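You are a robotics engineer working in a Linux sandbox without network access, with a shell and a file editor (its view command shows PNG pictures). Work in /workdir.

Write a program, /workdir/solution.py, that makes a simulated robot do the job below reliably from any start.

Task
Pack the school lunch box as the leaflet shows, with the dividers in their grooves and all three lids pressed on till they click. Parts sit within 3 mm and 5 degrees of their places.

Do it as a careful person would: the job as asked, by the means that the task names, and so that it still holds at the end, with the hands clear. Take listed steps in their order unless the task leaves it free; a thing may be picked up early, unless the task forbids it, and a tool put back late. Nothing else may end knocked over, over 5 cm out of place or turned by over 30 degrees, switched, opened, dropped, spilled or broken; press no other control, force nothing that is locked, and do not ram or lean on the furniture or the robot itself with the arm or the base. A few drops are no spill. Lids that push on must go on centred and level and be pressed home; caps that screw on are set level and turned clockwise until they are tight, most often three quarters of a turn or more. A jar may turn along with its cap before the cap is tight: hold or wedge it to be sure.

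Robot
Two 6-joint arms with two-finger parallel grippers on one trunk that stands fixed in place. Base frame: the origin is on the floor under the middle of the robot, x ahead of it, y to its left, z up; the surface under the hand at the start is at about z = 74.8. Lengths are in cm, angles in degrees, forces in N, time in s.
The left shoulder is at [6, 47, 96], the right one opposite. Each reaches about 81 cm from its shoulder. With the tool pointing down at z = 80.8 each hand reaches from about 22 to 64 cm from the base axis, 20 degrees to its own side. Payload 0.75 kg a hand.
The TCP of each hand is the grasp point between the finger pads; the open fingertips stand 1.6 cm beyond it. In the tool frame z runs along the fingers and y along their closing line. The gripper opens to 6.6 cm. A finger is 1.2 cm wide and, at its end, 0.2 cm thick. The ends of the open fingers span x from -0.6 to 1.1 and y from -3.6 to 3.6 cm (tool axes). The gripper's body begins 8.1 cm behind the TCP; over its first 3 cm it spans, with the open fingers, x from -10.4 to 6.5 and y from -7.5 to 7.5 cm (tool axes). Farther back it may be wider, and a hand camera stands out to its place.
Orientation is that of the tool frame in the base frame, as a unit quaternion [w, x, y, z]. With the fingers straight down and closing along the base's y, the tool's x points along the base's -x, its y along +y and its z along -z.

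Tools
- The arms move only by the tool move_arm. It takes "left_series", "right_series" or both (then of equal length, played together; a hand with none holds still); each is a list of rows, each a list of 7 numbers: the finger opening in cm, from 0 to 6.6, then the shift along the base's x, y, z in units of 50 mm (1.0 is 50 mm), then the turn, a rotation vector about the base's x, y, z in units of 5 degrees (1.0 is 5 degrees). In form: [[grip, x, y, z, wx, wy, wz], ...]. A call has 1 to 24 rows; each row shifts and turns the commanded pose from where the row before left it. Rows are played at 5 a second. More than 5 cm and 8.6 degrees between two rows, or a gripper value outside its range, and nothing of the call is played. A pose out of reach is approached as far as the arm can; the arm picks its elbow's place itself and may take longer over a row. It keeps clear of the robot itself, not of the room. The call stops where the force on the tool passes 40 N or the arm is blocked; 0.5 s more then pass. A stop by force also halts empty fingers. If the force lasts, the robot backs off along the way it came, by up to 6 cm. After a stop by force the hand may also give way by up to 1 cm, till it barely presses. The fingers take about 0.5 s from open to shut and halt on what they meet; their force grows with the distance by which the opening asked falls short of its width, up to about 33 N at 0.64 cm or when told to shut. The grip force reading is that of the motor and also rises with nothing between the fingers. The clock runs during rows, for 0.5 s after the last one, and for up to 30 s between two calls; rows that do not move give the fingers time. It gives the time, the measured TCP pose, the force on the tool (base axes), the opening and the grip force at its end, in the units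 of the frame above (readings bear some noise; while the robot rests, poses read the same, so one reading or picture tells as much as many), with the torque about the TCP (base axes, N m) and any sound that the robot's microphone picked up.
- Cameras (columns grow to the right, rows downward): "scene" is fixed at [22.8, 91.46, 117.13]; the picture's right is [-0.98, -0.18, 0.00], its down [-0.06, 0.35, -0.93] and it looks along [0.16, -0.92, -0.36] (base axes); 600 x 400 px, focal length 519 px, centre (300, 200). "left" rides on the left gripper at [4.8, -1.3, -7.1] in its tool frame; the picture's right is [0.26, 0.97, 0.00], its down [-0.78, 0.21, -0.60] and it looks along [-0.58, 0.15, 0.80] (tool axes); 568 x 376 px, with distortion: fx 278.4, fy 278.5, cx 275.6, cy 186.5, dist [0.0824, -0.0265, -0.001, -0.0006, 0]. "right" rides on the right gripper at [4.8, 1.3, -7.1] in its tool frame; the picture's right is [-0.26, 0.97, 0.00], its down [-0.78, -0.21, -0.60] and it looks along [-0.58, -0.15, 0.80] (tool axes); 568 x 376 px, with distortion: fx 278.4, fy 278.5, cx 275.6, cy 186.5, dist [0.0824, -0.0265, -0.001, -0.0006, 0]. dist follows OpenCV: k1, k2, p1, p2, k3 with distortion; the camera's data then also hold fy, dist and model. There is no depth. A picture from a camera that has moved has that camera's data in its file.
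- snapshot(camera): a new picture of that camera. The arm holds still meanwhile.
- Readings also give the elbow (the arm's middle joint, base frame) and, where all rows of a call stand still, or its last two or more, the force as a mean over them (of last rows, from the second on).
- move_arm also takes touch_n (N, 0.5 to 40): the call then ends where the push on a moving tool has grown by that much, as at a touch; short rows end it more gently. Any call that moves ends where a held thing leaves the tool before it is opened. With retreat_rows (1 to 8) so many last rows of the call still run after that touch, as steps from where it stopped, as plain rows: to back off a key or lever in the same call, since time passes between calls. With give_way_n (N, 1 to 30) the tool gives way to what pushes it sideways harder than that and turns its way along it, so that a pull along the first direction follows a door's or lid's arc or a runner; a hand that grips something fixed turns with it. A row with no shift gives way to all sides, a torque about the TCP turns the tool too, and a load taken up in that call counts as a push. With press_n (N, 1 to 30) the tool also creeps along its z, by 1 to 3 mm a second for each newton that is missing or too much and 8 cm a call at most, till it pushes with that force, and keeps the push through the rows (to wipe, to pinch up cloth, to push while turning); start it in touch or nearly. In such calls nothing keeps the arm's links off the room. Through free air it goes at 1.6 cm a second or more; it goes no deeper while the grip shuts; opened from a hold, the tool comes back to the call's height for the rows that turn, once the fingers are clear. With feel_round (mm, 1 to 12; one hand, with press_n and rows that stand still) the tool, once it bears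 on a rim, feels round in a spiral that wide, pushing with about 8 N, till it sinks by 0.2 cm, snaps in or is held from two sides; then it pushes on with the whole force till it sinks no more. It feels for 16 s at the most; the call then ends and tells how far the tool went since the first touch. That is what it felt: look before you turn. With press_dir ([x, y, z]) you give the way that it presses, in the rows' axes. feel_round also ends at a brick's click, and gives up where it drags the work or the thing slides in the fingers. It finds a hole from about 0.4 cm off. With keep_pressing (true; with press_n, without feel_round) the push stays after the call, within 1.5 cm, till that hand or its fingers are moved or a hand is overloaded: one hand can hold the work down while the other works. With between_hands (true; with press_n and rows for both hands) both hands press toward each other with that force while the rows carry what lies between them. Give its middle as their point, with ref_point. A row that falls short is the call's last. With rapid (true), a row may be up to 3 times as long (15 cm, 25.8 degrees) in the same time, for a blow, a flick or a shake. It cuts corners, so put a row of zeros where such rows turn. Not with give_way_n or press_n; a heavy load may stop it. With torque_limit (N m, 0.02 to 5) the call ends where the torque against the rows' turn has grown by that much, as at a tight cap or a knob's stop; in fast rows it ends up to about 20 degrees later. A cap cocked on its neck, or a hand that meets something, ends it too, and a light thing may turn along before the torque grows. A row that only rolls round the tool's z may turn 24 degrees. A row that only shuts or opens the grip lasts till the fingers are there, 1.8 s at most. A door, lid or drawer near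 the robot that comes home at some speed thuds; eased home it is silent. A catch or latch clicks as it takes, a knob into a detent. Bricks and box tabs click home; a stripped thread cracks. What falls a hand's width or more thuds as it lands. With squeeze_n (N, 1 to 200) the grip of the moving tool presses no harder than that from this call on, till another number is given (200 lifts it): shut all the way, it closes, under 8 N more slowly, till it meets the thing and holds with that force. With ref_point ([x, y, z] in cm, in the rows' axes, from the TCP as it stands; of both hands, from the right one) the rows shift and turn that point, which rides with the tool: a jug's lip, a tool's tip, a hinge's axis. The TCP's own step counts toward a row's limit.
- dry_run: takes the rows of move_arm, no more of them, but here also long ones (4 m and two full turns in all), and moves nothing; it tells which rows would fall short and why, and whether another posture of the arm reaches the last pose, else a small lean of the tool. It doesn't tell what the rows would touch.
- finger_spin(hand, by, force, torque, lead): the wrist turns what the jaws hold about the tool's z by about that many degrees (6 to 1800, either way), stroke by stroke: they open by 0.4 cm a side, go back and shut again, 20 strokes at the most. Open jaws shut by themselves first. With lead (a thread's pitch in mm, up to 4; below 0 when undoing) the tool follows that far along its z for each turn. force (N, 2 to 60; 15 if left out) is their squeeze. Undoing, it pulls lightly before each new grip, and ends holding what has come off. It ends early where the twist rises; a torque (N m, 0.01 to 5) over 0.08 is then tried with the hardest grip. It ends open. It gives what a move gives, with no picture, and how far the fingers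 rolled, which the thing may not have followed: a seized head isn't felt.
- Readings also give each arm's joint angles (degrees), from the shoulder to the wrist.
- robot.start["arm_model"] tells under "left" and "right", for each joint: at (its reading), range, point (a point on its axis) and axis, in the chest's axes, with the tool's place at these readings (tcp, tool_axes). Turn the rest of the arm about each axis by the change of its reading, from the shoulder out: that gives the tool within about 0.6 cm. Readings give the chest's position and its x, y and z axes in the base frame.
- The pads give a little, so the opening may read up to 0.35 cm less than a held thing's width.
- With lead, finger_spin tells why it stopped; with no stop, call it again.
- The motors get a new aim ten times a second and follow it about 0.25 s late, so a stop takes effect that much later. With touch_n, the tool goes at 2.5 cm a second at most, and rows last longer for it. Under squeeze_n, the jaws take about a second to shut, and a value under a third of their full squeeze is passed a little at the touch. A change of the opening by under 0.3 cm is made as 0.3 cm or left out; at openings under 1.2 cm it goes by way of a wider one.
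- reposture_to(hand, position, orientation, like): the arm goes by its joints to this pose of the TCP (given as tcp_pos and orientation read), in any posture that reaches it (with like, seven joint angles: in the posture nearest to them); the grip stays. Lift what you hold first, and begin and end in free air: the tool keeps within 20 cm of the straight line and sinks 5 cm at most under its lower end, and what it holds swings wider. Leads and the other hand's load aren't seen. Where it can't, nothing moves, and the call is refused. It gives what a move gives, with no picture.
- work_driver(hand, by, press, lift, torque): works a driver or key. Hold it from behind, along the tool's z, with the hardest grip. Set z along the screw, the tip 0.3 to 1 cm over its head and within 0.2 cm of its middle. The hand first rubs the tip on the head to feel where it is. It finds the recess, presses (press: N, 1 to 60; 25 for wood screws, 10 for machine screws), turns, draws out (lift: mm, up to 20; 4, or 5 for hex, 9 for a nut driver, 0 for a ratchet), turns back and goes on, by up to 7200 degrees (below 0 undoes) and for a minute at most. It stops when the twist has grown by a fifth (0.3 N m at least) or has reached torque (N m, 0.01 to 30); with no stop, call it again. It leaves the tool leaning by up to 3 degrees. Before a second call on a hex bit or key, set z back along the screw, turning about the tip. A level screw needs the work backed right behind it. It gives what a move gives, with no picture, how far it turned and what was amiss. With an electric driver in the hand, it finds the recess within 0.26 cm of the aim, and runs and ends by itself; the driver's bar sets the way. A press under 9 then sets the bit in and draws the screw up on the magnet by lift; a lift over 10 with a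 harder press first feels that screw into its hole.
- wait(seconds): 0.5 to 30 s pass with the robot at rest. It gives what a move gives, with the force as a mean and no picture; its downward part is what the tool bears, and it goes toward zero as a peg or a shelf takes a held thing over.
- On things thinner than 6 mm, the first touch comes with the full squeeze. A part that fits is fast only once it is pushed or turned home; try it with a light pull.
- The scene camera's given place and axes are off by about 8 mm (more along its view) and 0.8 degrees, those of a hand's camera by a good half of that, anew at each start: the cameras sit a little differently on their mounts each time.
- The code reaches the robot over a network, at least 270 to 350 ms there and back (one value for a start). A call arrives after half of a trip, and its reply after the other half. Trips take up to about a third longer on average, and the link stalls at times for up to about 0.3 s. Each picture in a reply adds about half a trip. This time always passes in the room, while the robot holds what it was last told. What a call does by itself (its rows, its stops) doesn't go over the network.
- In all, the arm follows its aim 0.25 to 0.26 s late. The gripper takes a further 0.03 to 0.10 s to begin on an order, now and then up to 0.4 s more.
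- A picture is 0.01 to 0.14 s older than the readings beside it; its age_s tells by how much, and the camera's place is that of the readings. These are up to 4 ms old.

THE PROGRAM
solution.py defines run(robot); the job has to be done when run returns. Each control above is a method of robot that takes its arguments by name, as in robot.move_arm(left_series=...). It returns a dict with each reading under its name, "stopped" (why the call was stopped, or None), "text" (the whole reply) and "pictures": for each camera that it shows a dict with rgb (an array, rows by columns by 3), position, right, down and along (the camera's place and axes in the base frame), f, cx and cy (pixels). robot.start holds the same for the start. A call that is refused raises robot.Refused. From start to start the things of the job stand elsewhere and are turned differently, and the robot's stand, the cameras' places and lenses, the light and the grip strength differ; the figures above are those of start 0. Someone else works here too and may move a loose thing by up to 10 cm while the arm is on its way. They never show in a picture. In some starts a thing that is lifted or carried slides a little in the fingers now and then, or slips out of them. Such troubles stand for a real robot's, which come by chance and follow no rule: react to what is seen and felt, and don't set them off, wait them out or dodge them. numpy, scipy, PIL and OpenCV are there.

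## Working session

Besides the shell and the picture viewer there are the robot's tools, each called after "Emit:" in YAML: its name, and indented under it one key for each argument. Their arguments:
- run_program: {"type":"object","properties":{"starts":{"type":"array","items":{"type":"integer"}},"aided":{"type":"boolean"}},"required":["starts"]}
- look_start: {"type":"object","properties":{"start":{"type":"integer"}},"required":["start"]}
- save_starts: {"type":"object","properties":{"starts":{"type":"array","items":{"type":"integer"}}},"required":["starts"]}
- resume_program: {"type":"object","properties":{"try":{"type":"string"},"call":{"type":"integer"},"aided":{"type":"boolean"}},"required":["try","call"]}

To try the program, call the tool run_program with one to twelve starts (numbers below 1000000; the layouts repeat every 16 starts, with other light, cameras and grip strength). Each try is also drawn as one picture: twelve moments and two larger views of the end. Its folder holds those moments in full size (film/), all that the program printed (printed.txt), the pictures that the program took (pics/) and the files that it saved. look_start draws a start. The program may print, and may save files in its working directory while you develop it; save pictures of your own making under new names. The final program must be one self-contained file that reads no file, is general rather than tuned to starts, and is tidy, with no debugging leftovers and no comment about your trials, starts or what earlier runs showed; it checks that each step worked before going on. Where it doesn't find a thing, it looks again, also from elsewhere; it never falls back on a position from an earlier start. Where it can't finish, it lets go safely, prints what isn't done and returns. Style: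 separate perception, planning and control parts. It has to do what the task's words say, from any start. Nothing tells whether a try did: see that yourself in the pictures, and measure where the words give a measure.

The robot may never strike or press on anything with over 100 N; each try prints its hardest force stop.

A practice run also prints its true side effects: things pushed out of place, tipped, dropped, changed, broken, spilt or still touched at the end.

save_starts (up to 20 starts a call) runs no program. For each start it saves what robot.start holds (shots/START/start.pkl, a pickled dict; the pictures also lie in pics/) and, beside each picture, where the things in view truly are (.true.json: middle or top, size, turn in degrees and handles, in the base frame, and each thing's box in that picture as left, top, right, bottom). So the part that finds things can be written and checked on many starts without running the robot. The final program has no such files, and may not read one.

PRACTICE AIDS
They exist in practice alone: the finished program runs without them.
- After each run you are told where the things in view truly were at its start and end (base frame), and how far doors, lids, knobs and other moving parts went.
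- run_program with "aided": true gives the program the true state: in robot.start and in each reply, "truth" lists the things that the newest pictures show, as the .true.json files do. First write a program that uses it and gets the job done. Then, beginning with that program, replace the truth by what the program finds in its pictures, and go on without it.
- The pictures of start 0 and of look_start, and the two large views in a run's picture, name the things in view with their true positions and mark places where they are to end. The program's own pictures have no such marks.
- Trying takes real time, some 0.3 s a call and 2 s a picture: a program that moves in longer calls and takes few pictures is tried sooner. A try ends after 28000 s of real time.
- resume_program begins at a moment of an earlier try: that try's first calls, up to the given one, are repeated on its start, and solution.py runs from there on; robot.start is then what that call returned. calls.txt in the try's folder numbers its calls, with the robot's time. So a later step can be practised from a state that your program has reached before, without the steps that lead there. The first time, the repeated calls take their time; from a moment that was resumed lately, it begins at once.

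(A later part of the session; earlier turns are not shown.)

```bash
        arm.set_grip(GRIPS[BOX].opening, 4)
        self.mover.check(arm, stopped)
        self.mover.rise(arm)
        self.inspect(box)

    def inspect(self, *things):
        """Look at things in or near the box with both hands; tells how often each showed, less how often not."""
        counts = np.zeros(len(things))
        for arm in self.arms.values():
            self.mover.rise(arm)
        for arm in self.arms.values():
            for distance, swing, lean in [(24, 0, 0), (26, 0, 12), (30, 0, 20), (36, 0, 25), (42, 0, 25)]:
                tool = viewpoint(arm.hand, things[0].middle, distance, swing, lean, 150)
                if posture_cost(arm.side, tool, 0) < 3:
                    self.mover.travel(arm, tool)
                    counts += [{True: 1, False: -1, None: 0}[seen] for seen in self.look(arm, *things)]
                    break
        return counts

    def press(self, thing, point, forces):
        """Press on a point of a thing with shut fingers, harder each time, till it clicks."""
        plan = plan_touch(self.scene, apply(thing.pose, point), [thing])
        if plan is None:
            raise Trouble(f"the {thing.kind.name} can't be reached for pressing")
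        arm, on_thing = self.arms[plan[0]], inverse(thing.pose) @ plan[1]
        self.mover.rise(arm)
        arm.set_grip(0, squeeze_n=200)
        self.mover.travel(arm, shifted(plan[1], Z * 1.5))
        self.look(arm, thing)
        self.mover.go(arm, shifted(thing.pose @ on_thing, Z * 0.4), 0.5)
        arm.go(shifted(thing.pose @ on_thing, Z * -0.15), 0.3, free=False)
        clicks = arm.clicks
        for force in forces:
            if arm.push(force) or arm.clicks > clicks:
                break
        self.scene.belief.doubt(thing, [0.1, 0.1, 0.3, 2, 2, 0])
        self.mover.go(arm, shifted(arm.pose, Z * 2.0), 0.7)
        self.mover.rise(arm)
        arm.set_grip(OPEN)
        return arm.clicks > clicks


class Lost(Trouble):
    """A thing isn't where it was."""

    def __init__(self, thing):
        super().__init__(f"the {thing.kind.name} isn't where it was")
        self.thing = thing
E
cat > dev/trace.py <<'E'


# ---------------------------------------------------------------- development tracing
import pickle, time, traceback
np.set_printoptions(precision=2, suppress=True, linewidth=200)
class Trace:
    NAMES={'lunch box':'teal lunch box','sandwich':'sandwich quarter','purple pot':'purple snack pot','yellow pot':'yellow snack pot','muffin':'chocolate muffin','box lid':'lunch box lid'}
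    def __init__(s): s.f=open('notes.txt','w'); s.truth={}; s.log=[]; s.t=0; s.calls=0; s.depth=0; s.t0=time.time(); s.npic=0; s.scene=None
    def note(s,*a): print(f'{s.calls:4d} {s.t:5.0f}'+' '*s.depth,*a,file=s.f); s.f.flush()
    def take(s,r):
        names={t['name'] for t in r.get('truth',[])}
        for n in names: s.truth[n]=[t for t in r['truth'] if t['name']==n]
    def true(s,thing):
        ts=s.truth.get(s.NAMES.get(thing.kind.name,thing.kind.name))
        return min(ts,key=lambda t:np.linalg.norm(np.array(t['centre'])-thing.middle)) if ts else None
    def rel(s,thing):
        t=s.true(thing); b=s.true(s.scene.box)
        if not t or not b: return ''
        B=flat_pose(*b['centre'][:2],74.8,b['yaw']+90)
        if thing is s.scene.box: return f"true {t['centre'][:2]} {t['yaw']+90:.0f} est {thing.place[:2]} {yaw_of(thing.pose):.1f}"
        L=inverse(s.scene.box.pose)@thing.pose
        return f"true {apply(inverse(B),t['centre'])} foot {t['foot_top_z'][0]-74.8:.1f} y{t['yaw']:.0f} t{t['tilt']} est {apply(inverse(s.scene.box.pose),thing.middle)} y{yaw_of(L):.1f} t{tilt_of(L):.1f}"
TR=Trace(); note=TR.note
class Spy:
    def __init__(s,robot): s.r=robot; s.start=robot.start; s.Refused=robot.Refused; TR.take(robot.start)
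    def __getattr__(s,name):
        def call(**kw):
            r=getattr(s.r,name)(**kw); TR.calls+=name!='snapshot'; TR.t=r.get('t',TR.t); TR.take(r)
            if name=='snapshot': TR.npic+=1
            else:
                x=[l for l in r['text'].split('\n') if not l.startswith(('t:','left_','right_','chest','stops so')) and l.strip()]
                if x: note('REPLY',' | '.join(x)[:330])
            return r
        return call
def short(v):
    if isinstance(v,Thing): return v.kind.name
    if isinstance(v,(Arm,Hand)): return v.side
    if isinstance(v,Grasp): y,l=yaw_and_lean(v.hold); return f'<{v.side} c{v.cost:.1f} at{v.hold[:2,3]} y{y:.0f} l{-l[1]:.0f} t{yaw_of(v.first_turn):.0f},{yaw_of(v.last_turn):.0f}>'
    if isinstance(v,Goal): return f'goal{v.local[:3,3]}'
    if isinstance(v,np.ndarray) and v.shape==(4,4): return f'P{v[:3,3]}'
    if isinstance(v,(list,tuple)): return '['+','.join(short(x) for x in v[:6])+']'
    if isinstance(v,(Scene,View)): return ''
    return str(v)[:60]
def traced(owner,name,after=None,head=True):
    f=owner[name] if isinstance(owner,dict) else getattr(owner,name); skip=0 if isinstance(owner,dict) else 1
    def g(*a,**k):
        if head: note(name,*[short(x) for x in a[skip:]]); TR.depth+=1
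        try: r=f(*a,**k)
        except Exception as e:
            if head: TR.depth-=1; note('!!',name,repr(e)[:200])
            raise
        if head: TR.depth-=1
        if after: after(r,*a,**k)
        return r
    if isinstance(owner,dict): owner[name]=g
    else: setattr(owner,name,g)
def _view(r,s,arm):
    sc=s.scene; TR.scene=sc
    TR.log.append(dict(side=arm.side,call=TR.calls,c={**s.last_picture,'rgb':cv2.imencode('.png',np.asarray(s.last_picture['rgb']))[1]},cam=arm.hand.camera.pose,
        tools={k:(h.tool.pose,h.opening) for k,h in sc.hands.items()},things=[(t.kind.name,t.pose,t.sightings) for t in sc.things],truth=dict(TR.truth)))
traced(Mover,'view',_view,False)
_fits=[]
def _fit(r,*a,**k): _fits.append(r)
traced(View,'fit',_fit,False)
def _track(r,s,view,thing):
    f=_fits[-1] if len(_fits)==1 else max(_fits[-2:],key=lambda f:f.matched); n=len(_fits); _fits.clear()
    if r is False or (r is None and f.expected>=20 and f.visible>=.2) or (r and s.holder(thing)):
        note(f'  #{len(TR.log)-1}',TR.log[-1]['side'][0],thing.kind.name,r,f'{f.matched}/{f.expected} v{f.visible:.2f}',TR.rel(thing) if r else '')
traced(Scene,'track',_track,False)
def _adopt(r,s,view,thing,c): _fits.clear(); note(f'  #{len(TR.log)-1} adopt',thing.kind.name,f'm{c[0]:.2f}',thing.place,f'y{yaw_of(thing.pose):.0f} t{tilt_of(thing.pose):.0f}',(TR.true(thing) or {}).get('centre',''))
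traced(Scene,'adopt',_adopt,False)
traced(Scene,'locate_fingers',lambda r,s,h,p:note('fingers',r,step_of(inverse(camera_mount(h.side))@h.camera.local)),False)
def _go(r,s,target,*a,**k):
    e=(s.pose-target)[:3,3]
    if np.abs(e).max()>.3: note('  go',s.side,'err',e,s.reply[s.side+'_ft_force'])
traced(Arm,'go',_go,False)
traced(Arm,'set_grip',lambda r,s,w,*a,**k:note('  grip',s.side,w,'->',s.hand.opening,s.reply[s.side+'_finger_force']) if w==0 else None,False)
traced(Arm,'push',lambda r,s,f:note('  push',f,s.pose[:3,3]),False)
traced(Arm,'anchor')
for n in ('take','set_down','slot_in','drag'): traced(Handler,n)
traced(Handler,'press',lambda r,s,t,*a:note('pressed',r,TR.rel(t)))
traced(Handler,'servo',lambda r,*a:note('  servo',r),False)
traced(Handler,'let_go',lambda r,s,arm,goal,fall:note('  let go, fall %.2f'%fall),False)
traced(Handler,'inspect',lambda r,s,*ts:[note('inspect',t.kind.name,k,TR.rel(t)) for t,k in zip(ts,r)],False)
traced(Surveyor,'calibrate',lambda r,s,arm:note('offsets',arm.hand.flange.offsets,TR.rel(s.scene.box)))
traced(Surveyor,'look_around',lambda r,s,ts,*a,**k:note('found',r,f'edge {s.scene.near_edge():.1f}',np.array(s.scene.table_edges),[(t.kind.name,t.sightings) for t in ts if t.sightings<2]))
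def run_traced(robot,work):
    try: work(Spy(robot))
    except Exception: note(traceback.format_exc()); print(traceback.format_exc()[-600:])
    finally:
        note('END real',round(time.time()-TR.t0),'cpu',round(time.process_time()),'pictures',TR.npic); pickle.dump(TR.log,open('log.pkl','wb'))
E
cat > dev/x4.py <<'E'
def work(robot):
    plan=[(LONG_DIVIDER,0,3.6,0,0),(LONG_DIVIDER,0,-3.6,0,180),(SHORT_DIVIDER,0,7.125,0,90),(SHORT_DIVIDER,0,-7.125,0,90),(FREEZER_BLOCK,0,0,0,0),
          (SANDWICH,3.5,0,1.55,0),(SANDWICH,-3.5,0,1.55,0),(PURPLE_POT,3.83,7.13,0,0),(YELLOW_POT,-3.83,7.13,0,0),(PURPLE_LID,0,0,4.3,0),(YELLOW_LID,0,0,4.3,0),
          (MUFFIN,3.83,-7.13,0,0),(SATSUMA,-3.83,-7.13,0,0),(BOX_LID,0,0,3.9,90)]
    sc=Scene([p[0] for p in plan]); M=Mover(robot,sc); S=Surveyor(M); H=Handler(M); S.begin()
    for t in sc.parts: note(t.kind.name,t.sightings,TR.rel(t))
    H.drag(flat_pose(sc.box.place[0]-10.5,sc.box.place[1]-3,TABLE))
    for t,(kind,x,y,z,yaw) in zip(sc.parts,plan):
        base={PURPLE_LID:sc.parts[7],YELLOW_LID:sc.parts[8]}.get(kind,sc.box)
        goal=Goal(base,flat_pose(x,y,z+(BOX_FLOOR if base is sc.box and kind is not BOX_LID else 0),yaw))
        try:
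            for _ in range(3):
                g=plan_grasp(sc,t,t.pose,goal.pose,without=[base] if kind in(PURPLE_LID,YELLOW_LID) else [])
                if g is None: raise Trouble('no grasp')
                if H.take(t,g): break
            arm=M.arms[g.side]; goal=Goal(base,goal.local@g.last_turn)
            if kind in(LONG_DIVIDER,SHORT_DIVIDER): H.slot_in(arm,goal)
            else: H.set_down(arm,goal,max(TABLE+5.2-goal.pose[2,3],1.5 if kind is not BOX_LID else 2.5))
            H.inspect(t)
            if kind in(PURPLE_LID,YELLOW_LID,BOX_LID): H.press(t,Z*kind.height,(8,14,20,26,32,37)); H.inspect(t)
        except Trouble as e:
            note('TROUBLE',e)
            for arm in M.arms.values():
                if arm.hand.held: sc.belief.attach(arm.hand.held,None); arm.hand.held=None; arm.set_grip(arm.hand.opening+1.3 if arm.hand.opening<5 else 6.6)
    for arm in M.arms.values(): M.park(arm)
def run(robot): run_traced(robot,work)
E
cat > dev/build.sh <<'E'
#!/bin/bash
cd /workdir
cat src/*.py dev/trace.py "$@" > solution.py && python3 -m py_compile solution.py && rm -rf __pycache__
E
bash dev/build.sh dev/x4.py; python3 -m pyflakes solution.py 2>&1 | head; wc -l solution.py
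```

```text
python3.13: No module named pyflakes
1928 solution.py
```

Emit:
run_program:
  starts: [5]
  aided: true

```text
start 5: the program ran to its end; ended at 1369 s after 636 calls; force stops 2, the hardest at 40 N; side effects: none; picture: runs/010_start5/film.png
truly, at the start (base frame, cm): teal lunch box middle [46.2, 3.8, 77.1], turned -90.0 degrees; long divider middle [34.7, 38.8, 78.0], turned 0.0 degrees; short divider middle [34.4, 24.6, 78.0], turned 0.0 degrees; long divider middle [39.0, 38.8, 78.0], turned 0.0 degrees; short divider middle [38.7, 24.6, 78.0], turned 0.0 degrees; freezer block middle [56.2, -20.8, 76.8], turned 3.0 degrees; sandwich quarter middle [31.0, -14.8, 77.4], turned -8.0 degrees; sandwich quarter middle [34.7, -38.1, 77.4], turned -87.0 degrees; purple snack pot middle [47.6, -17.2, 78.5], turned -87.0 degrees; yellow snack pot middle [48.0, -27.0, 78.5], turned -87.0 degrees; satsuma middle [28.7, -30.5, 77.0], turned 156.0 degrees; chocolate muffin middle [40.8, -31.6, 78.3], turned -87.0 degrees; purple pot lid middle [56.9, -36.4, 76.6], turned -87.0 degrees; yellow pot lid middle [48.4, -36.8, 76.6], turned -87.0 degrees; lunch box lid middle [51.4, 33.8, 78.5], turned -90.0 degrees; grey snack board middle [45.2, -27.1, 75.4], turned -87.0 degrees
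truly, at the end (base frame, cm): teal lunch box middle [36.4, 1.8, 77.1], turned -90.0 degrees; long divider middle [36.4, 5.6, 77.2], turned 90.0 degrees; short divider middle [36.4, 8.9, 77.2], turned 0.0 degrees; long divider middle [36.4, -2.0, 77.2], turned -90.0 degrees; short divider middle [36.4, -5.3, 77.2], turned 0.0 degrees; freezer block middle [36.3, 1.7, 76.0], turned -90.0 degrees; sandwich quarter middle [32.1, 1.7, 78.2], turned -90.0 degrees; sandwich quarter middle [40.0, 2.0, 78.2], turned -91.0 degrees; purple snack pot middle [40.3, 9.0, 77.7], turned -43.0 degrees; satsuma middle [33.1, -5.3, 77.2], turned 174.0 degrees; chocolate muffin middle [39.6, -5.8, 77.5], turned -60.0 degrees; purple pot lid middle [56.9, -36.4, 76.6], turned -87.0 degrees; yellow pot lid middle [32.6, 9.2, 80.2], turned -14.0 degrees; lunch box lid middle [36.4, 1.8, 81.2], turned -90.0 degrees; white draining board middle [46.9, 33.7, 76.0], turned -90.0 degrees; grey snack board middle [45.2, -27.1, 75.4], turned -87.0 degrees
```

```bash
cd /workdir && cat runs/010_start5/notes.txt | head -300
```

```text
   1     3 REPLY left joints allow a turn about the tool's z of: [170.0, -170.0]
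   2     7 REPLY right joints allow a turn about the tool's z of: [170.0, -170.0]
   3    10 REPLY left joints allow a turn about the tool's z of: [180.0, -160.0]
   3    10   #0 adopt lunch box m1.06 [45.58  2.52 74.8 ] y-1 t0 [46.2, 3.8, 77.1]
   3    10 calibrate left
   4    14  REPLY left joints allow a turn about the tool's z of: [180.0, -160.0]
   5    17  REPLY left joints allow a turn about the tool's z of: [220.0, -130.0]
   6    21  REPLY left joints allow a turn about the tool's z of: [120.0, -220.0]
   7    25  REPLY left joints allow a turn about the tool's z of: [180.0, -170.0]
   7    25  fingers True [ 0.47  0.18 -0.32  0.17  0.39 -0.24]
   8    29  REPLY left joints allow a turn about the tool's z of: [240.0, -100.0]
   8    29 offsets [-0.19  0.02 -0.32 -0.74  2.71  0.05] true [46.2, 3.8] 0 est [45.13  3.57] -0.8
   8    29 calibrate right
   9    33  REPLY left joints allow a turn about the tool's z of: [170.0, -170.0]
  10    37  REPLY right joints allow a turn about the tool's z of: [160.0, -180.0]
  11    41  REPLY right joints allow a turn about the tool's z of: [220.0, -120.0]
  12    45  REPLY right joints allow a turn about the tool's z of: [170.0, -170.0]
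  13    48  REPLY right joints allow a turn about the tool's z of: [110.0, -240.0]
  13    48  fingers True [-0.49  0.11  0.05  0.34 -0.35  0.03]
  14    54  REPLY right joints allow a turn about the tool's z of: [250.0, -100.0]
  14    54 offsets [ 1.36 -0.06 -0.11 -2.11 -1.05  1.09] true [46.2, 3.8] 0 est [45.86  4.18] 0.2
  14    54 look_around [mat,mat]
  15    56  REPLY left joints allow a turn about the tool's z of: [180.0, -160.0]
  15    56    #11 adopt mat m0.60 [58.53 35.21 74.8 ] y0 t0 
  16    61  REPLY right joints allow a turn about the tool's z of: [160.0, -180.0]
  16    61    #12 r mat None 5/25 v0.20 
  17    65  REPLY left joints allow a turn about the tool's z of: [180.0, -170.0]
  18    68  REPLY right joints allow a turn about the tool's z of: [170.0, -180.0]
  19    72  REPLY left joints allow a turn about the tool's z of: [140.0, -200.0]
  20    76  REPLY right joints allow a turn about the tool's z of: [200.0, -140.0]
  21    81  REPLY left joints allow a turn about the tool's z of: [210.0, -130.0]
  21    81    #17 l lunch box None 37/150 v0.69 
  22    85  REPLY right joints allow a turn about the tool's z of: [130.0, -210.0]
  22    85    #18 r lunch box None 57/149 v0.74 
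  23    89  REPLY left joints allow a turn about the tool's z of: [180.0, -170.0]
  24    94  REPLY left joints allow a turn about the tool's z of: [170.0, -170.0]
  25    97  REPLY right joints allow a turn about the tool's z of: [170.0, -180.0]
  25    97    #20 r mat False 26/86 v0.85 
  26   101  REPLY left joints allow a turn about the tool's z of: [110.0, -240.0]
  27   106  REPLY right joints allow a turn about the tool's z of: [230.0, -110.0]
  27   106    #22 r mat None 3/35 v0.42 
  28   112  REPLY left joints allow a turn about the tool's z of: [240.0, -100.0]
  29   117  REPLY right joints allow a turn about the tool's z of: [100.0, -240.0]
  29   117    #24 r lunch box None 56/127 v0.82 
  30   121  REPLY left joints allow a turn about the tool's z of: [180.0, -160.0]
  30   121    #25 l lunch box None 40/123 v0.57 
  31   125  REPLY right joints allow a turn about the tool's z of: [160.0, -180.0]
  31   125    #26 r lunch box None 45/76 v0.29 
  32   129  REPLY left joints allow a turn about the tool's z of: [180.0, -160.0]
  33   134  REPLY left joints allow a turn about the tool's z of: [170.0, -170.0]
  34   137  REPLY right joints allow a turn about the tool's z of: [170.0, -180.0]
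  34   137    #28 r mat False 24/85 v0.82 
  35   142  REPLY left joints allow a turn about the tool's z of: [210.0, -130.0]
  35   142    #29 l lunch box None 26/90 v0.81 
  36   147  REPLY right joints allow a turn about the tool's z of: [130.0, -210.0]
  36   147    #30 r lunch box None 37/140 v0.54 
  37   151  REPLY left joints allow a turn about the tool's z of: [250.0, -100.0]
  37   151    #31 l lunch box None 39/111 v0.74 
  38   155  REPLY right joints allow a turn about the tool's z of: [100.0, -240.0]
  38   155    #32 r lunch box None 47/122 v0.74 
  39   160  REPLY left joints allow a turn about the tool's z of: [180.0, -160.0]
  40   164  REPLY right joints allow a turn about the tool's z of: [160.0, -180.0]
  40   164    #34 r mat None 3/36 v0.31 
  40   164 found False edge 27.3 [27.11 27.86 27.11 27.36 27.18 26.67 26.67 27.64 27.4  27.41] [('mat', 0)]
  40   164 look_around [long divider,long divider,short divider,short divider,freezer block,sandwich]
  41   168  REPLY left joints allow a turn about the tool's z of: [180.0, -160.0]
  41   168    #35 adopt box lid m1.05 [51.03 34.23 75.99] y90 t0 [51.4, 33.8, 78.5]
  41   168    #35 adopt short divider m1.05 [34.42 24.51 74.8 ] y91 t0 [34.4, 24.6, 78.0]
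  41   168    #35 adopt long divider m0.99 [34.32 38.95 74.8 ] y-90 t0 [34.7, 38.8, 78.0]
  41   168    #35 adopt long divider m0.86 [38.8 39.  74.8] y-90 t0 [39.0, 38.8, 78.0]
  41   168    #35 adopt short divider m0.86 [38.9  24.52 74.8 ] y90 t0 [38.7, 24.6, 78.0]
  42   175  REPLY right joints allow a turn about the tool's z of: [160.0, -180.0]
  42   175    #36 r mat None 4/26 v0.21 
  42   175    #36 adopt satsuma m1.08 [ 28.87 -30.36  74.8 ] y-0 t0 [28.7, -30.5, 77.0]
  42   175    #36 adopt muffin m1.04 [ 41.49 -31.4   74.8 ] y-0 t0 [40.8, -31.6, 78.3]
  42   175    #36 adopt purple pot m1.04 [ 48.28 -16.46  74.8 ] y0 t0 [47.6, -17.2, 78.5]
  42   175    #36 adopt freezer block m0.86 [ 57.47 -20.26  74.8 ] y93 t0 [56.2, -20.8, 76.8]
  42   175    #36 adopt sandwich m0.83 [ 35.11 -38.28  74.8 ] y3 t0 [34.7, -38.1, 77.4]
  43   182  REPLY left joints allow a turn about the tool's z of: [180.0, -170.0]
  43   182    #37 l mat None 22/65 v0.38 
  44   186  REPLY right joints allow a turn about the tool's z of: [170.0, -180.0]
  44   186    #38 r short divider None 19/32 v1.00 
  44   186    #38 r short divider False 15/31 v1.00 
  44   186    #38 adopt purple pot lid m1.06 [ 58.09 -36.34  74.8 ] y0 t0 [56.9, -36.4, 76.6]
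  44   186    #38 adopt yellow pot lid m0.93 [ 49.3  -36.82  74.8 ] y-0 t0 [48.4, -36.8, 76.6]
  44   186    #38 adopt sandwich m0.87 [ 31.25 -14.35  74.81] y82 t0 [31.0, -14.8, 77.4]
  45   192  REPLY left joints allow a turn about the tool's z of: [140.0, -200.0]
  45   192    #39 adopt short divider m0.92 [38.93 24.05 74.8 ] y90 t0 [38.7, 24.6, 78.0]
  46   197  REPLY right joints allow a turn about the tool's z of: [200.0, -140.0]
  46   197    #40 r sandwich None 24/46 v1.00 
  46   197    #40 adopt yellow pot m0.84 [ 48.82 -26.24  74.8 ] y0 t0 [48.0, -27.0, 78.5]
  47   201  REPLY left joints allow a turn about the tool's z of: [210.0, -130.0]
  47   201    #41 l mat False 24/100 v0.53 
  48   205  REPLY right joints allow a turn about the tool's z of: [130.0, -210.0]
  49   210  REPLY left joints allow a turn about the tool's z of: [180.0, -170.0]
  49   210    #43 l sandwich False 4/26 v0.84 
  50   214  REPLY left joints allow a turn about the tool's z of: [170.0, -170.0]
  51   217  REPLY right joints allow a turn about the tool's z of: [170.0, -180.0]
  51   217    #44 r mat None 8/44 v0.43 
  51   217    #44 r long divider None 23/38 v1.30 
  51   217    #44 r short divider False 13/26 v1.00 
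  52   221  REPLY left joints allow a turn about the tool's z of: [110.0, -240.0]
  52   221    #45 l mat False 29/102 v0.56 
  53   226  REPLY right joints allow a turn about the tool's z of: [230.0, -110.0]
  53   226    #46 r mat None 4/24 v0.29 
  53   226 found True edge 27.3 [27.11 27.86 27.11 27.36 27.18 26.67 26.67 27.64 27.4  27.41 27.23 27.47 27.28 26.78 26.82 28.11] []
  53   226 long divider 5 true [-11.5  35.    3.2] foot 1.2 y0 t0 est [-11.52  35.01   2.17] y-90.0 t0.3
  53   226 long divider 6 true [-7.2 35.   3.2] foot 1.2 y0 t0 est [-7.08 35.83  2.23] y-90.0 t0.2
  53   226 short divider 2 true [-11.8  20.8   3.2] foot 1.2 y0 t0 est [-11.49  20.52   2.26] y90.2 t0.3
  53   226 short divider 5 true [-7.5 20.8  3.2] foot 1.2 y0 t0 est [-7.14 20.94  2.34] y89.9 t0.3
  53   226 freezer block 7 true [ 10.  -24.6   2. ] foot 1.2 y3 t0 est [ 10.57 -24.06   1.17] y90.9 t0.3
  53   226 sandwich 3 true [-11.5 -41.9   2.6] foot 1.2 y-87 t0 est [-11.53 -41.97   1.89] y2.5 t0.3
  53   226 sandwich 5 true [-15.2 -18.6   2.6] foot 1.2 y-8 t0 est [-15.31 -18.14   1.85] y83.9 t0.2
  53   226 purple pot 8 true [  1.4 -21.    3.7] foot 1.2 y-87 t0 est [  1.52 -21.01   3.11] y1.0 t0.3
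  53   226 yellow pot 4 true [  1.8 -30.8   3.7] foot 1.2 y-87 t0 est [  2.07 -30.77   2.97] y-0.3 t0.3
  53   226 purple pot lid 2 true [ 10.7 -40.2   1.8] foot 1.2 y-87 t0 est [ 11.17 -40.46   1.09] y-0.6 t0.3
  53   226 yellow pot lid 3 true [  2.2 -40.6   1.8] foot 1.2 y-87 t0 est [  2.5  -40.85   1.11] y-0.7 t0.3
  53   226 muffin 7 true [ -5.4 -35.4   3.5] foot 1.2 y-87 t0 est [ -5.28 -35.56   2.92] y-0.1 t0.3
  53   226 satsuma 4 true [-17.5 -34.3   2.2] foot -1.0 y156 t22 est [-17.63 -34.35   2.52] y-0.9 t0.3
  53   226 box lid 9 true [ 5.2 30.   3.7] foot 1.2 y-90 t0 est [ 5.29 30.07  3.67] y89.8 t0.2
  53   226 drag P[35.61  1.18 74.8 ]
  54   229  REPLY left joints allow a turn about the tool's z of: [110.0, -240.0]
  55   233  REPLY left joints allow a turn about the tool's z of: [210.0, -130.0]
  56   236  REPLY left joints allow a turn about the tool's z of: [220.0, -130.0]
  57   239  REPLY left joints allow a turn about the tool's z of: [220.0, -130.0]
  58   241  REPLY left joints allow a turn about the tool's z of: [220.0, -130.0]
  58   241    grip left 0 -> 0.65 19.9
  59   246  REPLY left joints allow a turn about the tool's z of: [230.0, -120.0]
  60   248  REPLY left joints allow a turn about the tool's z of: [230.0, -120.0]
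  61   250  REPLY left joints allow a turn about the tool's z of: [230.0, -120.0]
  61   250    go left err [-0.03  0.05 -0.37] [-3.2, 7.0, -3.3]
  62   254  REPLY left joints allow a turn about the tool's z of: [170.0, -170.0]
  63   258  REPLY left joints allow a turn about the tool's z of: [170.0, -170.0]
  64   262  REPLY right joints allow a turn about the tool's z of: [170.0, -170.0]
  64   262  inspect lunch box 2.0 true [35.9, 1.1] 0 est [35.72  1.28] 0.8
  64   262 take long divider <left c0.7 at[-1.84  0.  ] y0 l5 t0,0>
  65   264  REPLY left joints allow a turn about the tool's z of: [170.0, -170.0]
  66   268  REPLY left joints allow a turn about the tool's z of: [90.0, -260.0]
  66   268    #51 adopt long divider m0.98 [34.04 39.19 74.8 ] y-89 t0 [34.7, 38.8, 78.0]
  67   272  REPLY left joints allow a turn about the tool's z of: [80.0, -260.0]
  68   275  REPLY left joints allow a turn about the tool's z of: [80.0, -260.0]
  69   277  REPLY left joints allow a turn about the tool's z of: [80.0, -260.0]
  69   277    grip left 0 -> 0.22 20.2
  70   279  REPLY left joints allow a turn about the tool's z of: [80.0, -260.0]
  70   279    #53 l long divider True 65/65 v0.48 true [-0.9 37.6  5.3] foot 3.2 y0 t1 est [-0.99 37.78  4.26] y-90.4 t0.1
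  70   279 slot_in left goal[0.   3.6  0.33]
  71   283  REPLY left joints allow a turn about the tool's z of: [90.0, -260.0]
  72   287  REPLY right joints allow a turn about the tool's z of: [170.0, -170.0]
  73   290  REPLY left joints allow a turn about the tool's z of: [180.0, -160.0]
  74   294  REPLY left joints allow a turn about the tool's z of: [230.0, -110.0]
  75   298  REPLY right joints allow a turn about the tool's z of: [240.0, -100.0]
  75   298    #54 r long divider True 76/86 v1.21 true [ 0.4  3.8 12.2] foot 9.5 y90 t5 est [ 0.33  3.57 12.18] y-0.1 t5.7
  75   298    #55 l long divider True 72/72 v0.51 true [ 0.4  3.8 12.2] foot 9.5 y90 t5 est [ 0.32  3.53 12.29] y-0.1 t5.6
  76   301  REPLY left joints allow a turn about the tool's z of: [230.0, -110.0]
  76   301    #56 l long divider True 72/72 v0.51 true [0.2 3.9 7.9] foot 5.3 y90 t4 est [0.09 3.64 7.93] y-0.1 t4.8
  76   301    #57 r long divider True 80/86 v1.28 true [0.2 3.9 7.9] foot 5.3 y90 t4 est [0.12 3.65 7.91] y-0.0 t4.6
  76   301    servo [ 0.07  0.05  0.03  0.07 -0.35 -0.04]
  77   305  REPLY left joints allow a turn about the tool's z of: [230.0, -110.0]
  78   309  REPLY left joints allow a turn about the tool's z of: [230.0, -110.0]
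  79   312  REPLY left joints allow a turn about the tool's z of: [230.0, -110.0]
  79   312    #58 r long divider True 72/75 v1.16 true [0.1 3.9 5.2] foot 3.1 y90 t1 est [0.21 3.7  5.25] y-0.4 t0.5
  79   312    #59 l long divider True 73/73 v0.51 true [0.1 3.9 5.2] foot 3.1 y90 t1 est [0.18 3.79 5.28] y-0.3 t0.6
  80   316  REPLY left joints allow a turn about the tool's z of: [230.0, -110.0]
  81   318  REPLY left joints allow a turn about the tool's z of: [230.0, -110.0]
  82   321  REPLY left joints allow a turn about the tool's z of: [230.0, -110.0]
  83   324  REPLY left joints allow a turn about the tool's z of: [230.0, -110.0]
  83   324    let go, fall 0.00
  84   327 REPLY left joints allow a turn about the tool's z of: [170.0, -170.0]
  85   331 REPLY left joints allow a turn about the tool's z of: [170.0, -170.0]
  86   335 REPLY right joints allow a turn about the tool's z of: [170.0, -170.0]
  86   335 inspect long divider 2.0 true [0.1 3.9 2.4] foot 0.4 y90 t0 est [0.17 3.63 2.44] y0.1 t0.3
  86   335 take long divider <left c2.9 at[2.89 0.  ] y0 l-15 t0,0>
  87   337  REPLY left joints allow a turn about the tool's z of: [170.0, -170.0]
  88   341  REPLY left joints allow a turn about the tool's z of: [110.0, -230.0]
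  88   341    #62 adopt long divider m0.90 [38.63 39.24 74.8 ] y-90 t0 [39.4, 38.8, 78.0]
  89   345  REPLY left joints allow a turn about the tool's z of: [120.0, -220.0]
  89   345    #63 l long divider None 61/128 v0.88 
  90   348  REPLY left joints allow a turn about the tool's z of: [120.0, -220.0]
  91   350  REPLY left joints allow a turn about the tool's z of: [120.0, -220.0]
  91   350    grip left 0 -> 0.19 19.9
  92   352  REPLY left joints allow a turn about the tool's z of: [120.0, -220.0]
  92   352    #64 l long divider True 58/70 v0.34 true [ 3.2 37.4  5.3] foot 3.2 y0 t0 est [ 3.03 37.7   4.26] y-90.2 t0.4
  92   352 slot_in left goal[ 0.   -3.6   0.33]
  93   356  REPLY left joints allow a turn about the tool's z of: [110.0, -230.0]
  94   360  REPLY right joints allow a turn about the tool's z of: [170.0, -170.0]
  95   365  REPLY left joints allow a turn about the tool's z of: [60.0, -290.0]
  96   370  REPLY right joints allow a turn about the tool's z of: [250.0, -100.0]
  96   370    #65 r long divider True 85/87 v1.22 true [ 0.2 -3.8 12.3] foot 9.6 y-90 t5 est [ 0.2  -3.47 12.13] y179.6 t4.9
  96   370    #66 l long divider True 83/88 v0.37 true [ 0.2 -3.8 12.3] foot 9.6 y-90 t5 est [ 0.08 -3.55 12.31] y179.9 t5.0
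  97   373  REPLY left joints allow a turn about the tool's z of: [60.0, -280.0]
  97   373    #67 l long divider True 83/88 v0.37 true [ 0.2 -3.9  7.8] foot 5.1 y-90 t5 est [ 0.13 -3.58  7.77] y180.0 t5.0
  97   373    #67 l sandwich None 22/43 v0.47 
  97   373    #68 r long divider True 78/84 v1.25 true [ 0.2 -3.9  7.8] foot 5.1 y-90 t5 est [ 0.13 -3.6   7.78] y180.0 t4.9
  97   373    servo [-0.08  0.   -0.1  -0.05  0.05 -0.02]
  98   377  REPLY left joints allow a turn about the tool's z of: [60.0, -280.0]
  99   381  REPLY left joints allow a turn about the tool's z of: [60.0, -280.0]
 100   384  REPLY left joints allow a turn about the tool's z of: [60.0, -280.0]
 100   384    #69 r long divider True 63/69 v1.07 true [ 0.  -3.8  4.9] foot 2.8 y-90 t0 est [-0.04 -3.61  4.93] y179.9 t0.3
 100   384    #70 l long divider True 83/88 v0.37 true [ 0.  -3.8  4.9] foot 2.8 y-90 t0 est [-0.1  -3.54  4.94] y-180.0 t0.1
 101   388  REPLY left joints allow a turn about the tool's z of: [60.0, -280.0]
 102   390  REPLY left joints allow a turn about the tool's z of: [60.0, -280.0]
 103   393  REPLY left joints allow a turn about the tool's z of: [60.0, -280.0]
 103   393    go left err [-0.01 -0.08 -0.52] [7.0, -19.3, -2.2]
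 104   396  REPLY left joints allow a turn about the tool's z of: [60.0, -280.0]
 104   396    go left err [ 0.02 -0.06 -0.36] [7.8, -20.1, -1.9]
 104   396    let go, fall 0.00
 105   401 REPLY left joints allow a turn about the tool's z of: [170.0, -170.0]
 106   406 REPLY left joints allow a turn about the tool's z of: [170.0, -170.0]
 107   409 REPLY right joints allow a turn about the tool's z of: [170.0, -170.0]
 107   409 inspect long divider 2.0 true [ 0.  -3.8  2.4] foot 0.4 y-90 t0 est [-0.01 -3.57  2.43] y179.8 t0.3
 107   409 take short divider <left c0.1 at[0.45 0.  ] y0 l-0 t180,180>
 108   411  REPLY left joints allow a turn about the tool's z of: [170.0, -170.0]
 109   415  REPLY left joints allow a turn about the tool's z of: [120.0, -220.0]
 110   419  REPLY left joints allow a turn about the tool's z of: [120.0, -220.0]
 111   422  REPLY left joints allow a turn about the tool's z of: [120.0, -220.0]
 112   424  REPLY left joints allow a turn about the tool's z of: [120.0, -220.0]
 112   424    grip left 0 -> 0.19 20.1
 113   426  REPLY left joints allow a turn about the tool's z of: [120.0, -220.0]
 113   426    #75 l short divider True 42/57 v0.51 true [-1.5 23.2  5.3] foot 3.2 y0 t0 est [-1.34 23.03  4.36] y-90.4 t0.5
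 113   426 slot_in left goal[0.   7.12 0.33]
 114   430  REPLY left joints allow a turn about the tool's z of: [120.0, -220.0]
 115   434  REPLY right joints allow a turn about the tool's z of: [170.0, -170.0]
 116   437  REPLY left joints allow a turn about the tool's z of: [130.0, -220.0]
 117   442  REPLY right joints allow a turn about the tool's z of: [100.0, -240.0]
 117   442    #76 r short divider None 23/44 v0.86 
 117   442    #77 l short divider True 58/58 v0.52 true [ 0.1  8.1 11.9] foot 9.2 y1 t11 est [ 0.17  7.79 11.05] y-89.7 t10.5
 118   445  REPLY left joints allow a turn about the tool's z of: [130.0, -220.0]
 118   445    #78 l short divider True 58/58 v0.52 true [0.  7.9 8.9] foot 6.2 y1 t12 est [0.02 7.57 8.08] y-89.9 t11.4
 118   445    #79 r short divider True 39/41 v0.82 true [0.  7.9 8.9] foot 6.2 y1 t12 est [0.03 7.86 8.83] y-89.8 t12.5
 119   449  REPLY left joints allow a turn about the tool's z of: [130.0, -220.0]
 119   449    #80 l short divider True 73/75 v0.62 true [0.  7.6 7.9] foot 5.3 y1 t11 est [-0.04  7.56  7.92] y-89.9 t11.2
 119   449    #81 r short divider True 37/40 v0.82 true [0.  7.6 7.9] foot 5.3 y1 t11 est [-0.04  7.56  7.93] y-89.9 t11.3
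 119   449    servo [-0.04 -0.01  0.1   0.71  0.05  0.07]
 120   452  REPLY left joints allow a turn about the tool's z of: [130.0, -220.0]
 121   458  REPLY left joints allow a turn about the tool's z of: [130.0, -210.0]
 122   463  REPLY left joints allow a turn about the tool's z of: [130.0, -210.0]
 122   463    #82 r short divider True 26/29 v0.60 true [0.  7.  5.4] foot 3.3 y1 t0 est [0.03 7.03 5.34] y-89.9 t0.3
 122   463    #83 l short divider True 68/71 v0.59 true [0.  7.  5.4] foot 3.3 y1 t0 est [0.01 7.05 5.4 ] y-89.8 t0.5
 123   468  REPLY left joints allow a turn about the tool's z of: [130.0, -210.0]
 124   470  REPLY left joints allow a turn about the tool's z of: [130.0, -210.0]
 125   472  REPLY left joints allow a turn about the tool's z of: [130.0, -210.0]
 126   475  REPLY left joints allow a turn about the tool's z of: [130.0, -210.0]
 126   475    let go, fall 0.00
 127   478 REPLY left joints allow a turn about the tool's z of: [170.0, -170.0]
 128   482 REPLY left joints allow a turn about the tool's z of: [170.0, -170.0]
 129   485 REPLY right joints allow a turn about the tool's z of: [170.0, -170.0]
 129   485 inspect short divider 2.0 true [0.  7.1 2.4] foot 0.4 y0 t0 est [0.09 6.89 2.44] y-90.1 t0.2
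 129   485 take short divider <left c2.4 at[-0.11  0.  ] y0 l30 t180,180>
 130   487  REPLY left joints allow a turn about the tool's z of: [170.0, -170.0]
 131   491  REPLY left joints allow a turn about the tool's z of: [70.0, -270.0]
 132   495  REPLY left joints allow a turn about the tool's z of: [60.0, -280.0]
 132   495    #87 l short divider None 38/75 v0.68 
 133   498  REPLY left joints allow a turn about the tool's z of: [60.0, -290.0]
 134   500  REPLY left joints allow a turn about the tool's z of: [60.0, -290.0]
 134   500    grip left 0 -> 0.19 20.1
 135   502  REPLY left joints allow a turn about the tool's z of: [60.0, -280.0]
 135   502    #88 l short divider True 46/70 v0.63 true [ 2.9 22.9  5.4] foot 3.3 y0 t0 est [ 2.93 22.84  4.63] y-90.2 t0.5
 135   502 slot_in left goal[ 0.   -7.12  0.33]
 136   506  REPLY left joints allow a turn about the tool's z of: [70.0, -270.0]
 137   510  REPLY right joints allow a turn about the tool's z of: [170.0, -170.0]
 138   515  REPLY left joints allow a turn about the tool's z of: [130.0, -210.0]
 139   519  REPLY right joints allow a turn about the tool's z of: [250.0, -90.0]
 139   519    #89 r short divider True 28/28 v0.68 true [ 0.3 -7.5 12.1] foot 9.5 y-1 t10 est [ 0.22 -7.23 12.14] y-91.0 t8.0
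 139   519    #90 l short divider True 67/80 v0.69 true [ 0.3 -7.5 12.1] foot 9.5 y-1 t10 est [ 0.15 -7.41 12.3 ] y-90.8 t8.9
 140   523  REPLY left joints allow a turn about the tool's z of: [130.0, -210.0]
 140   523    #91 l short divider True 66/81 v0.70 true [ 0.1 -7.7  7.9] foot 5.2 y0 t12 est [-0.04 -7.51  8.07] y-90.2 t11.0
 140   523    #92 r short divider True 29/29 v0.69 true [ 0.1 -7.7  7.9] foot 5.2 y0 t12 est [ 0.01 -7.51  8.07] y-90.2 t11.1
 141   526  REPLY left joints allow a turn about the tool's z of: [130.0, -210.0]
 141   526    #93 l short divider True 66/79 v0.69 true [ 0.1 -7.5  7.5] foot 4.7 y0 t13 est [-0.06 -7.36  7.66] y-90.0 t11.4
 141   526    #94 r short divider True 28/29 v0.69 true [ 0.1 -7.5  7.5] foot 4.7 y0 t13 est [-0.04 -7.37  7.67] y-90.0 t11.5
 142   529  REPLY left joints allow a turn about the tool's z of: [130.0, -210.0]
 142   529    #95 l short divider True 66/77 v0.68 true [ 0.  -7.6  7.4] foot 4.7 y0 t13 est [-0.07 -7.44  7.6 ] y-90.1 t11.3
 142   529    #96 r short divider True 28/29 v0.69 true [ 0.  -7.6  7.4] foot 4.7 y0 t13 est [-0.06 -7.43  7.61] y-90.1 t11.3
 143   532  REPLY left joints allow a turn about the tool's z of: [130.0, -210.0]
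 143   532    go left err [-0.07  0.1  -0.34] [10.6, -15.8, -0.8]
 143   532    #97 l short divider True 66/77 v0.67 true [ 0.  -7.4  7.3] foot 4.6 y0 t13 est [-0.08 -7.29  7.53] y-90.1 t11.5
 143   532    #98 r short divider True 27/28 v0.67 true [ 0.  -7.4  7.3] foot 4.6 y0 t13 est [-0.08 -7.3   7.54] y-90.1 t11.5
 143   532    servo [-0.15 -0.09 -0.34 -0.25  0.27 -0.11]
 144   536  REPLY left joints allow a turn about the tool's z of: [130.0, -210.0]
 145   540  REPLY left joints allow a turn about the tool's z of: [130.0, -210.0]
 146   545  REPLY left joints allow a turn about the tool's z of: [130.0, -220.0]
 147   549  REPLY left joints allow a turn about the tool's z of: [120.0, -220.0]
 147   549    #100 l short divider True 42/52 v0.45 true [ 0.1 -7.1  4.8] foot 2.7 y0 t1 est [-0.04 -7.03  4.99] y-89.9 t0.2
 148   553  REPLY left joints allow a turn about the tool's z of: [120.0, -220.0]
 149   555  REPLY left joints allow a turn about the tool's z of: [120.0, -220.0]
 150   558  REPLY left joints allow a turn about the tool's z of: [120.0, -220.0]
 150   558    go left err [-0.09  0.21 -0.36] [-1.4, 0.2, -4.7]
 151   561  REPLY left joints allow a turn about the tool's z of: [120.0, -220.0]
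 151   561    let go, fall 0.00
 152   564 REPLY left joints allow a turn about the tool's z of: [170.0, -170.0]
 153   569 REPLY left joints allow a turn about the tool's z of: [170.0, -170.0]
 154   572 REPLY right joints allow a turn about the tool's z of: [170.0, -170.0]
 154   572 inspect short divider 2.0 true [ 0.  -7.1  2.4] foot 0.4 y1 t0 est [ 0.04 -6.96  2.41] y-89.5 t0.3
 154   572 take freezer block <right c13.7 at[0.82 0.  ] y0 l-20 t180,180>
 155   575  REPLY right joints allow a turn about the tool's z of: [170.0, -170.0]
 156   578  REPLY right joints allow a turn about the tool's z of: [110.0, -240.0]
 157   581  REPLY right joints allow a turn about the tool's z of: [70.0, -270.0]
 157   581    #103 r freezer block None 69/140 v0.91 
 158   585  REPLY right joints allow a turn about the tool's z of: [70.0, -270.0]
 159   588  REPLY right joints allow a turn about the tool's z of: [80.0, -270.0]
```

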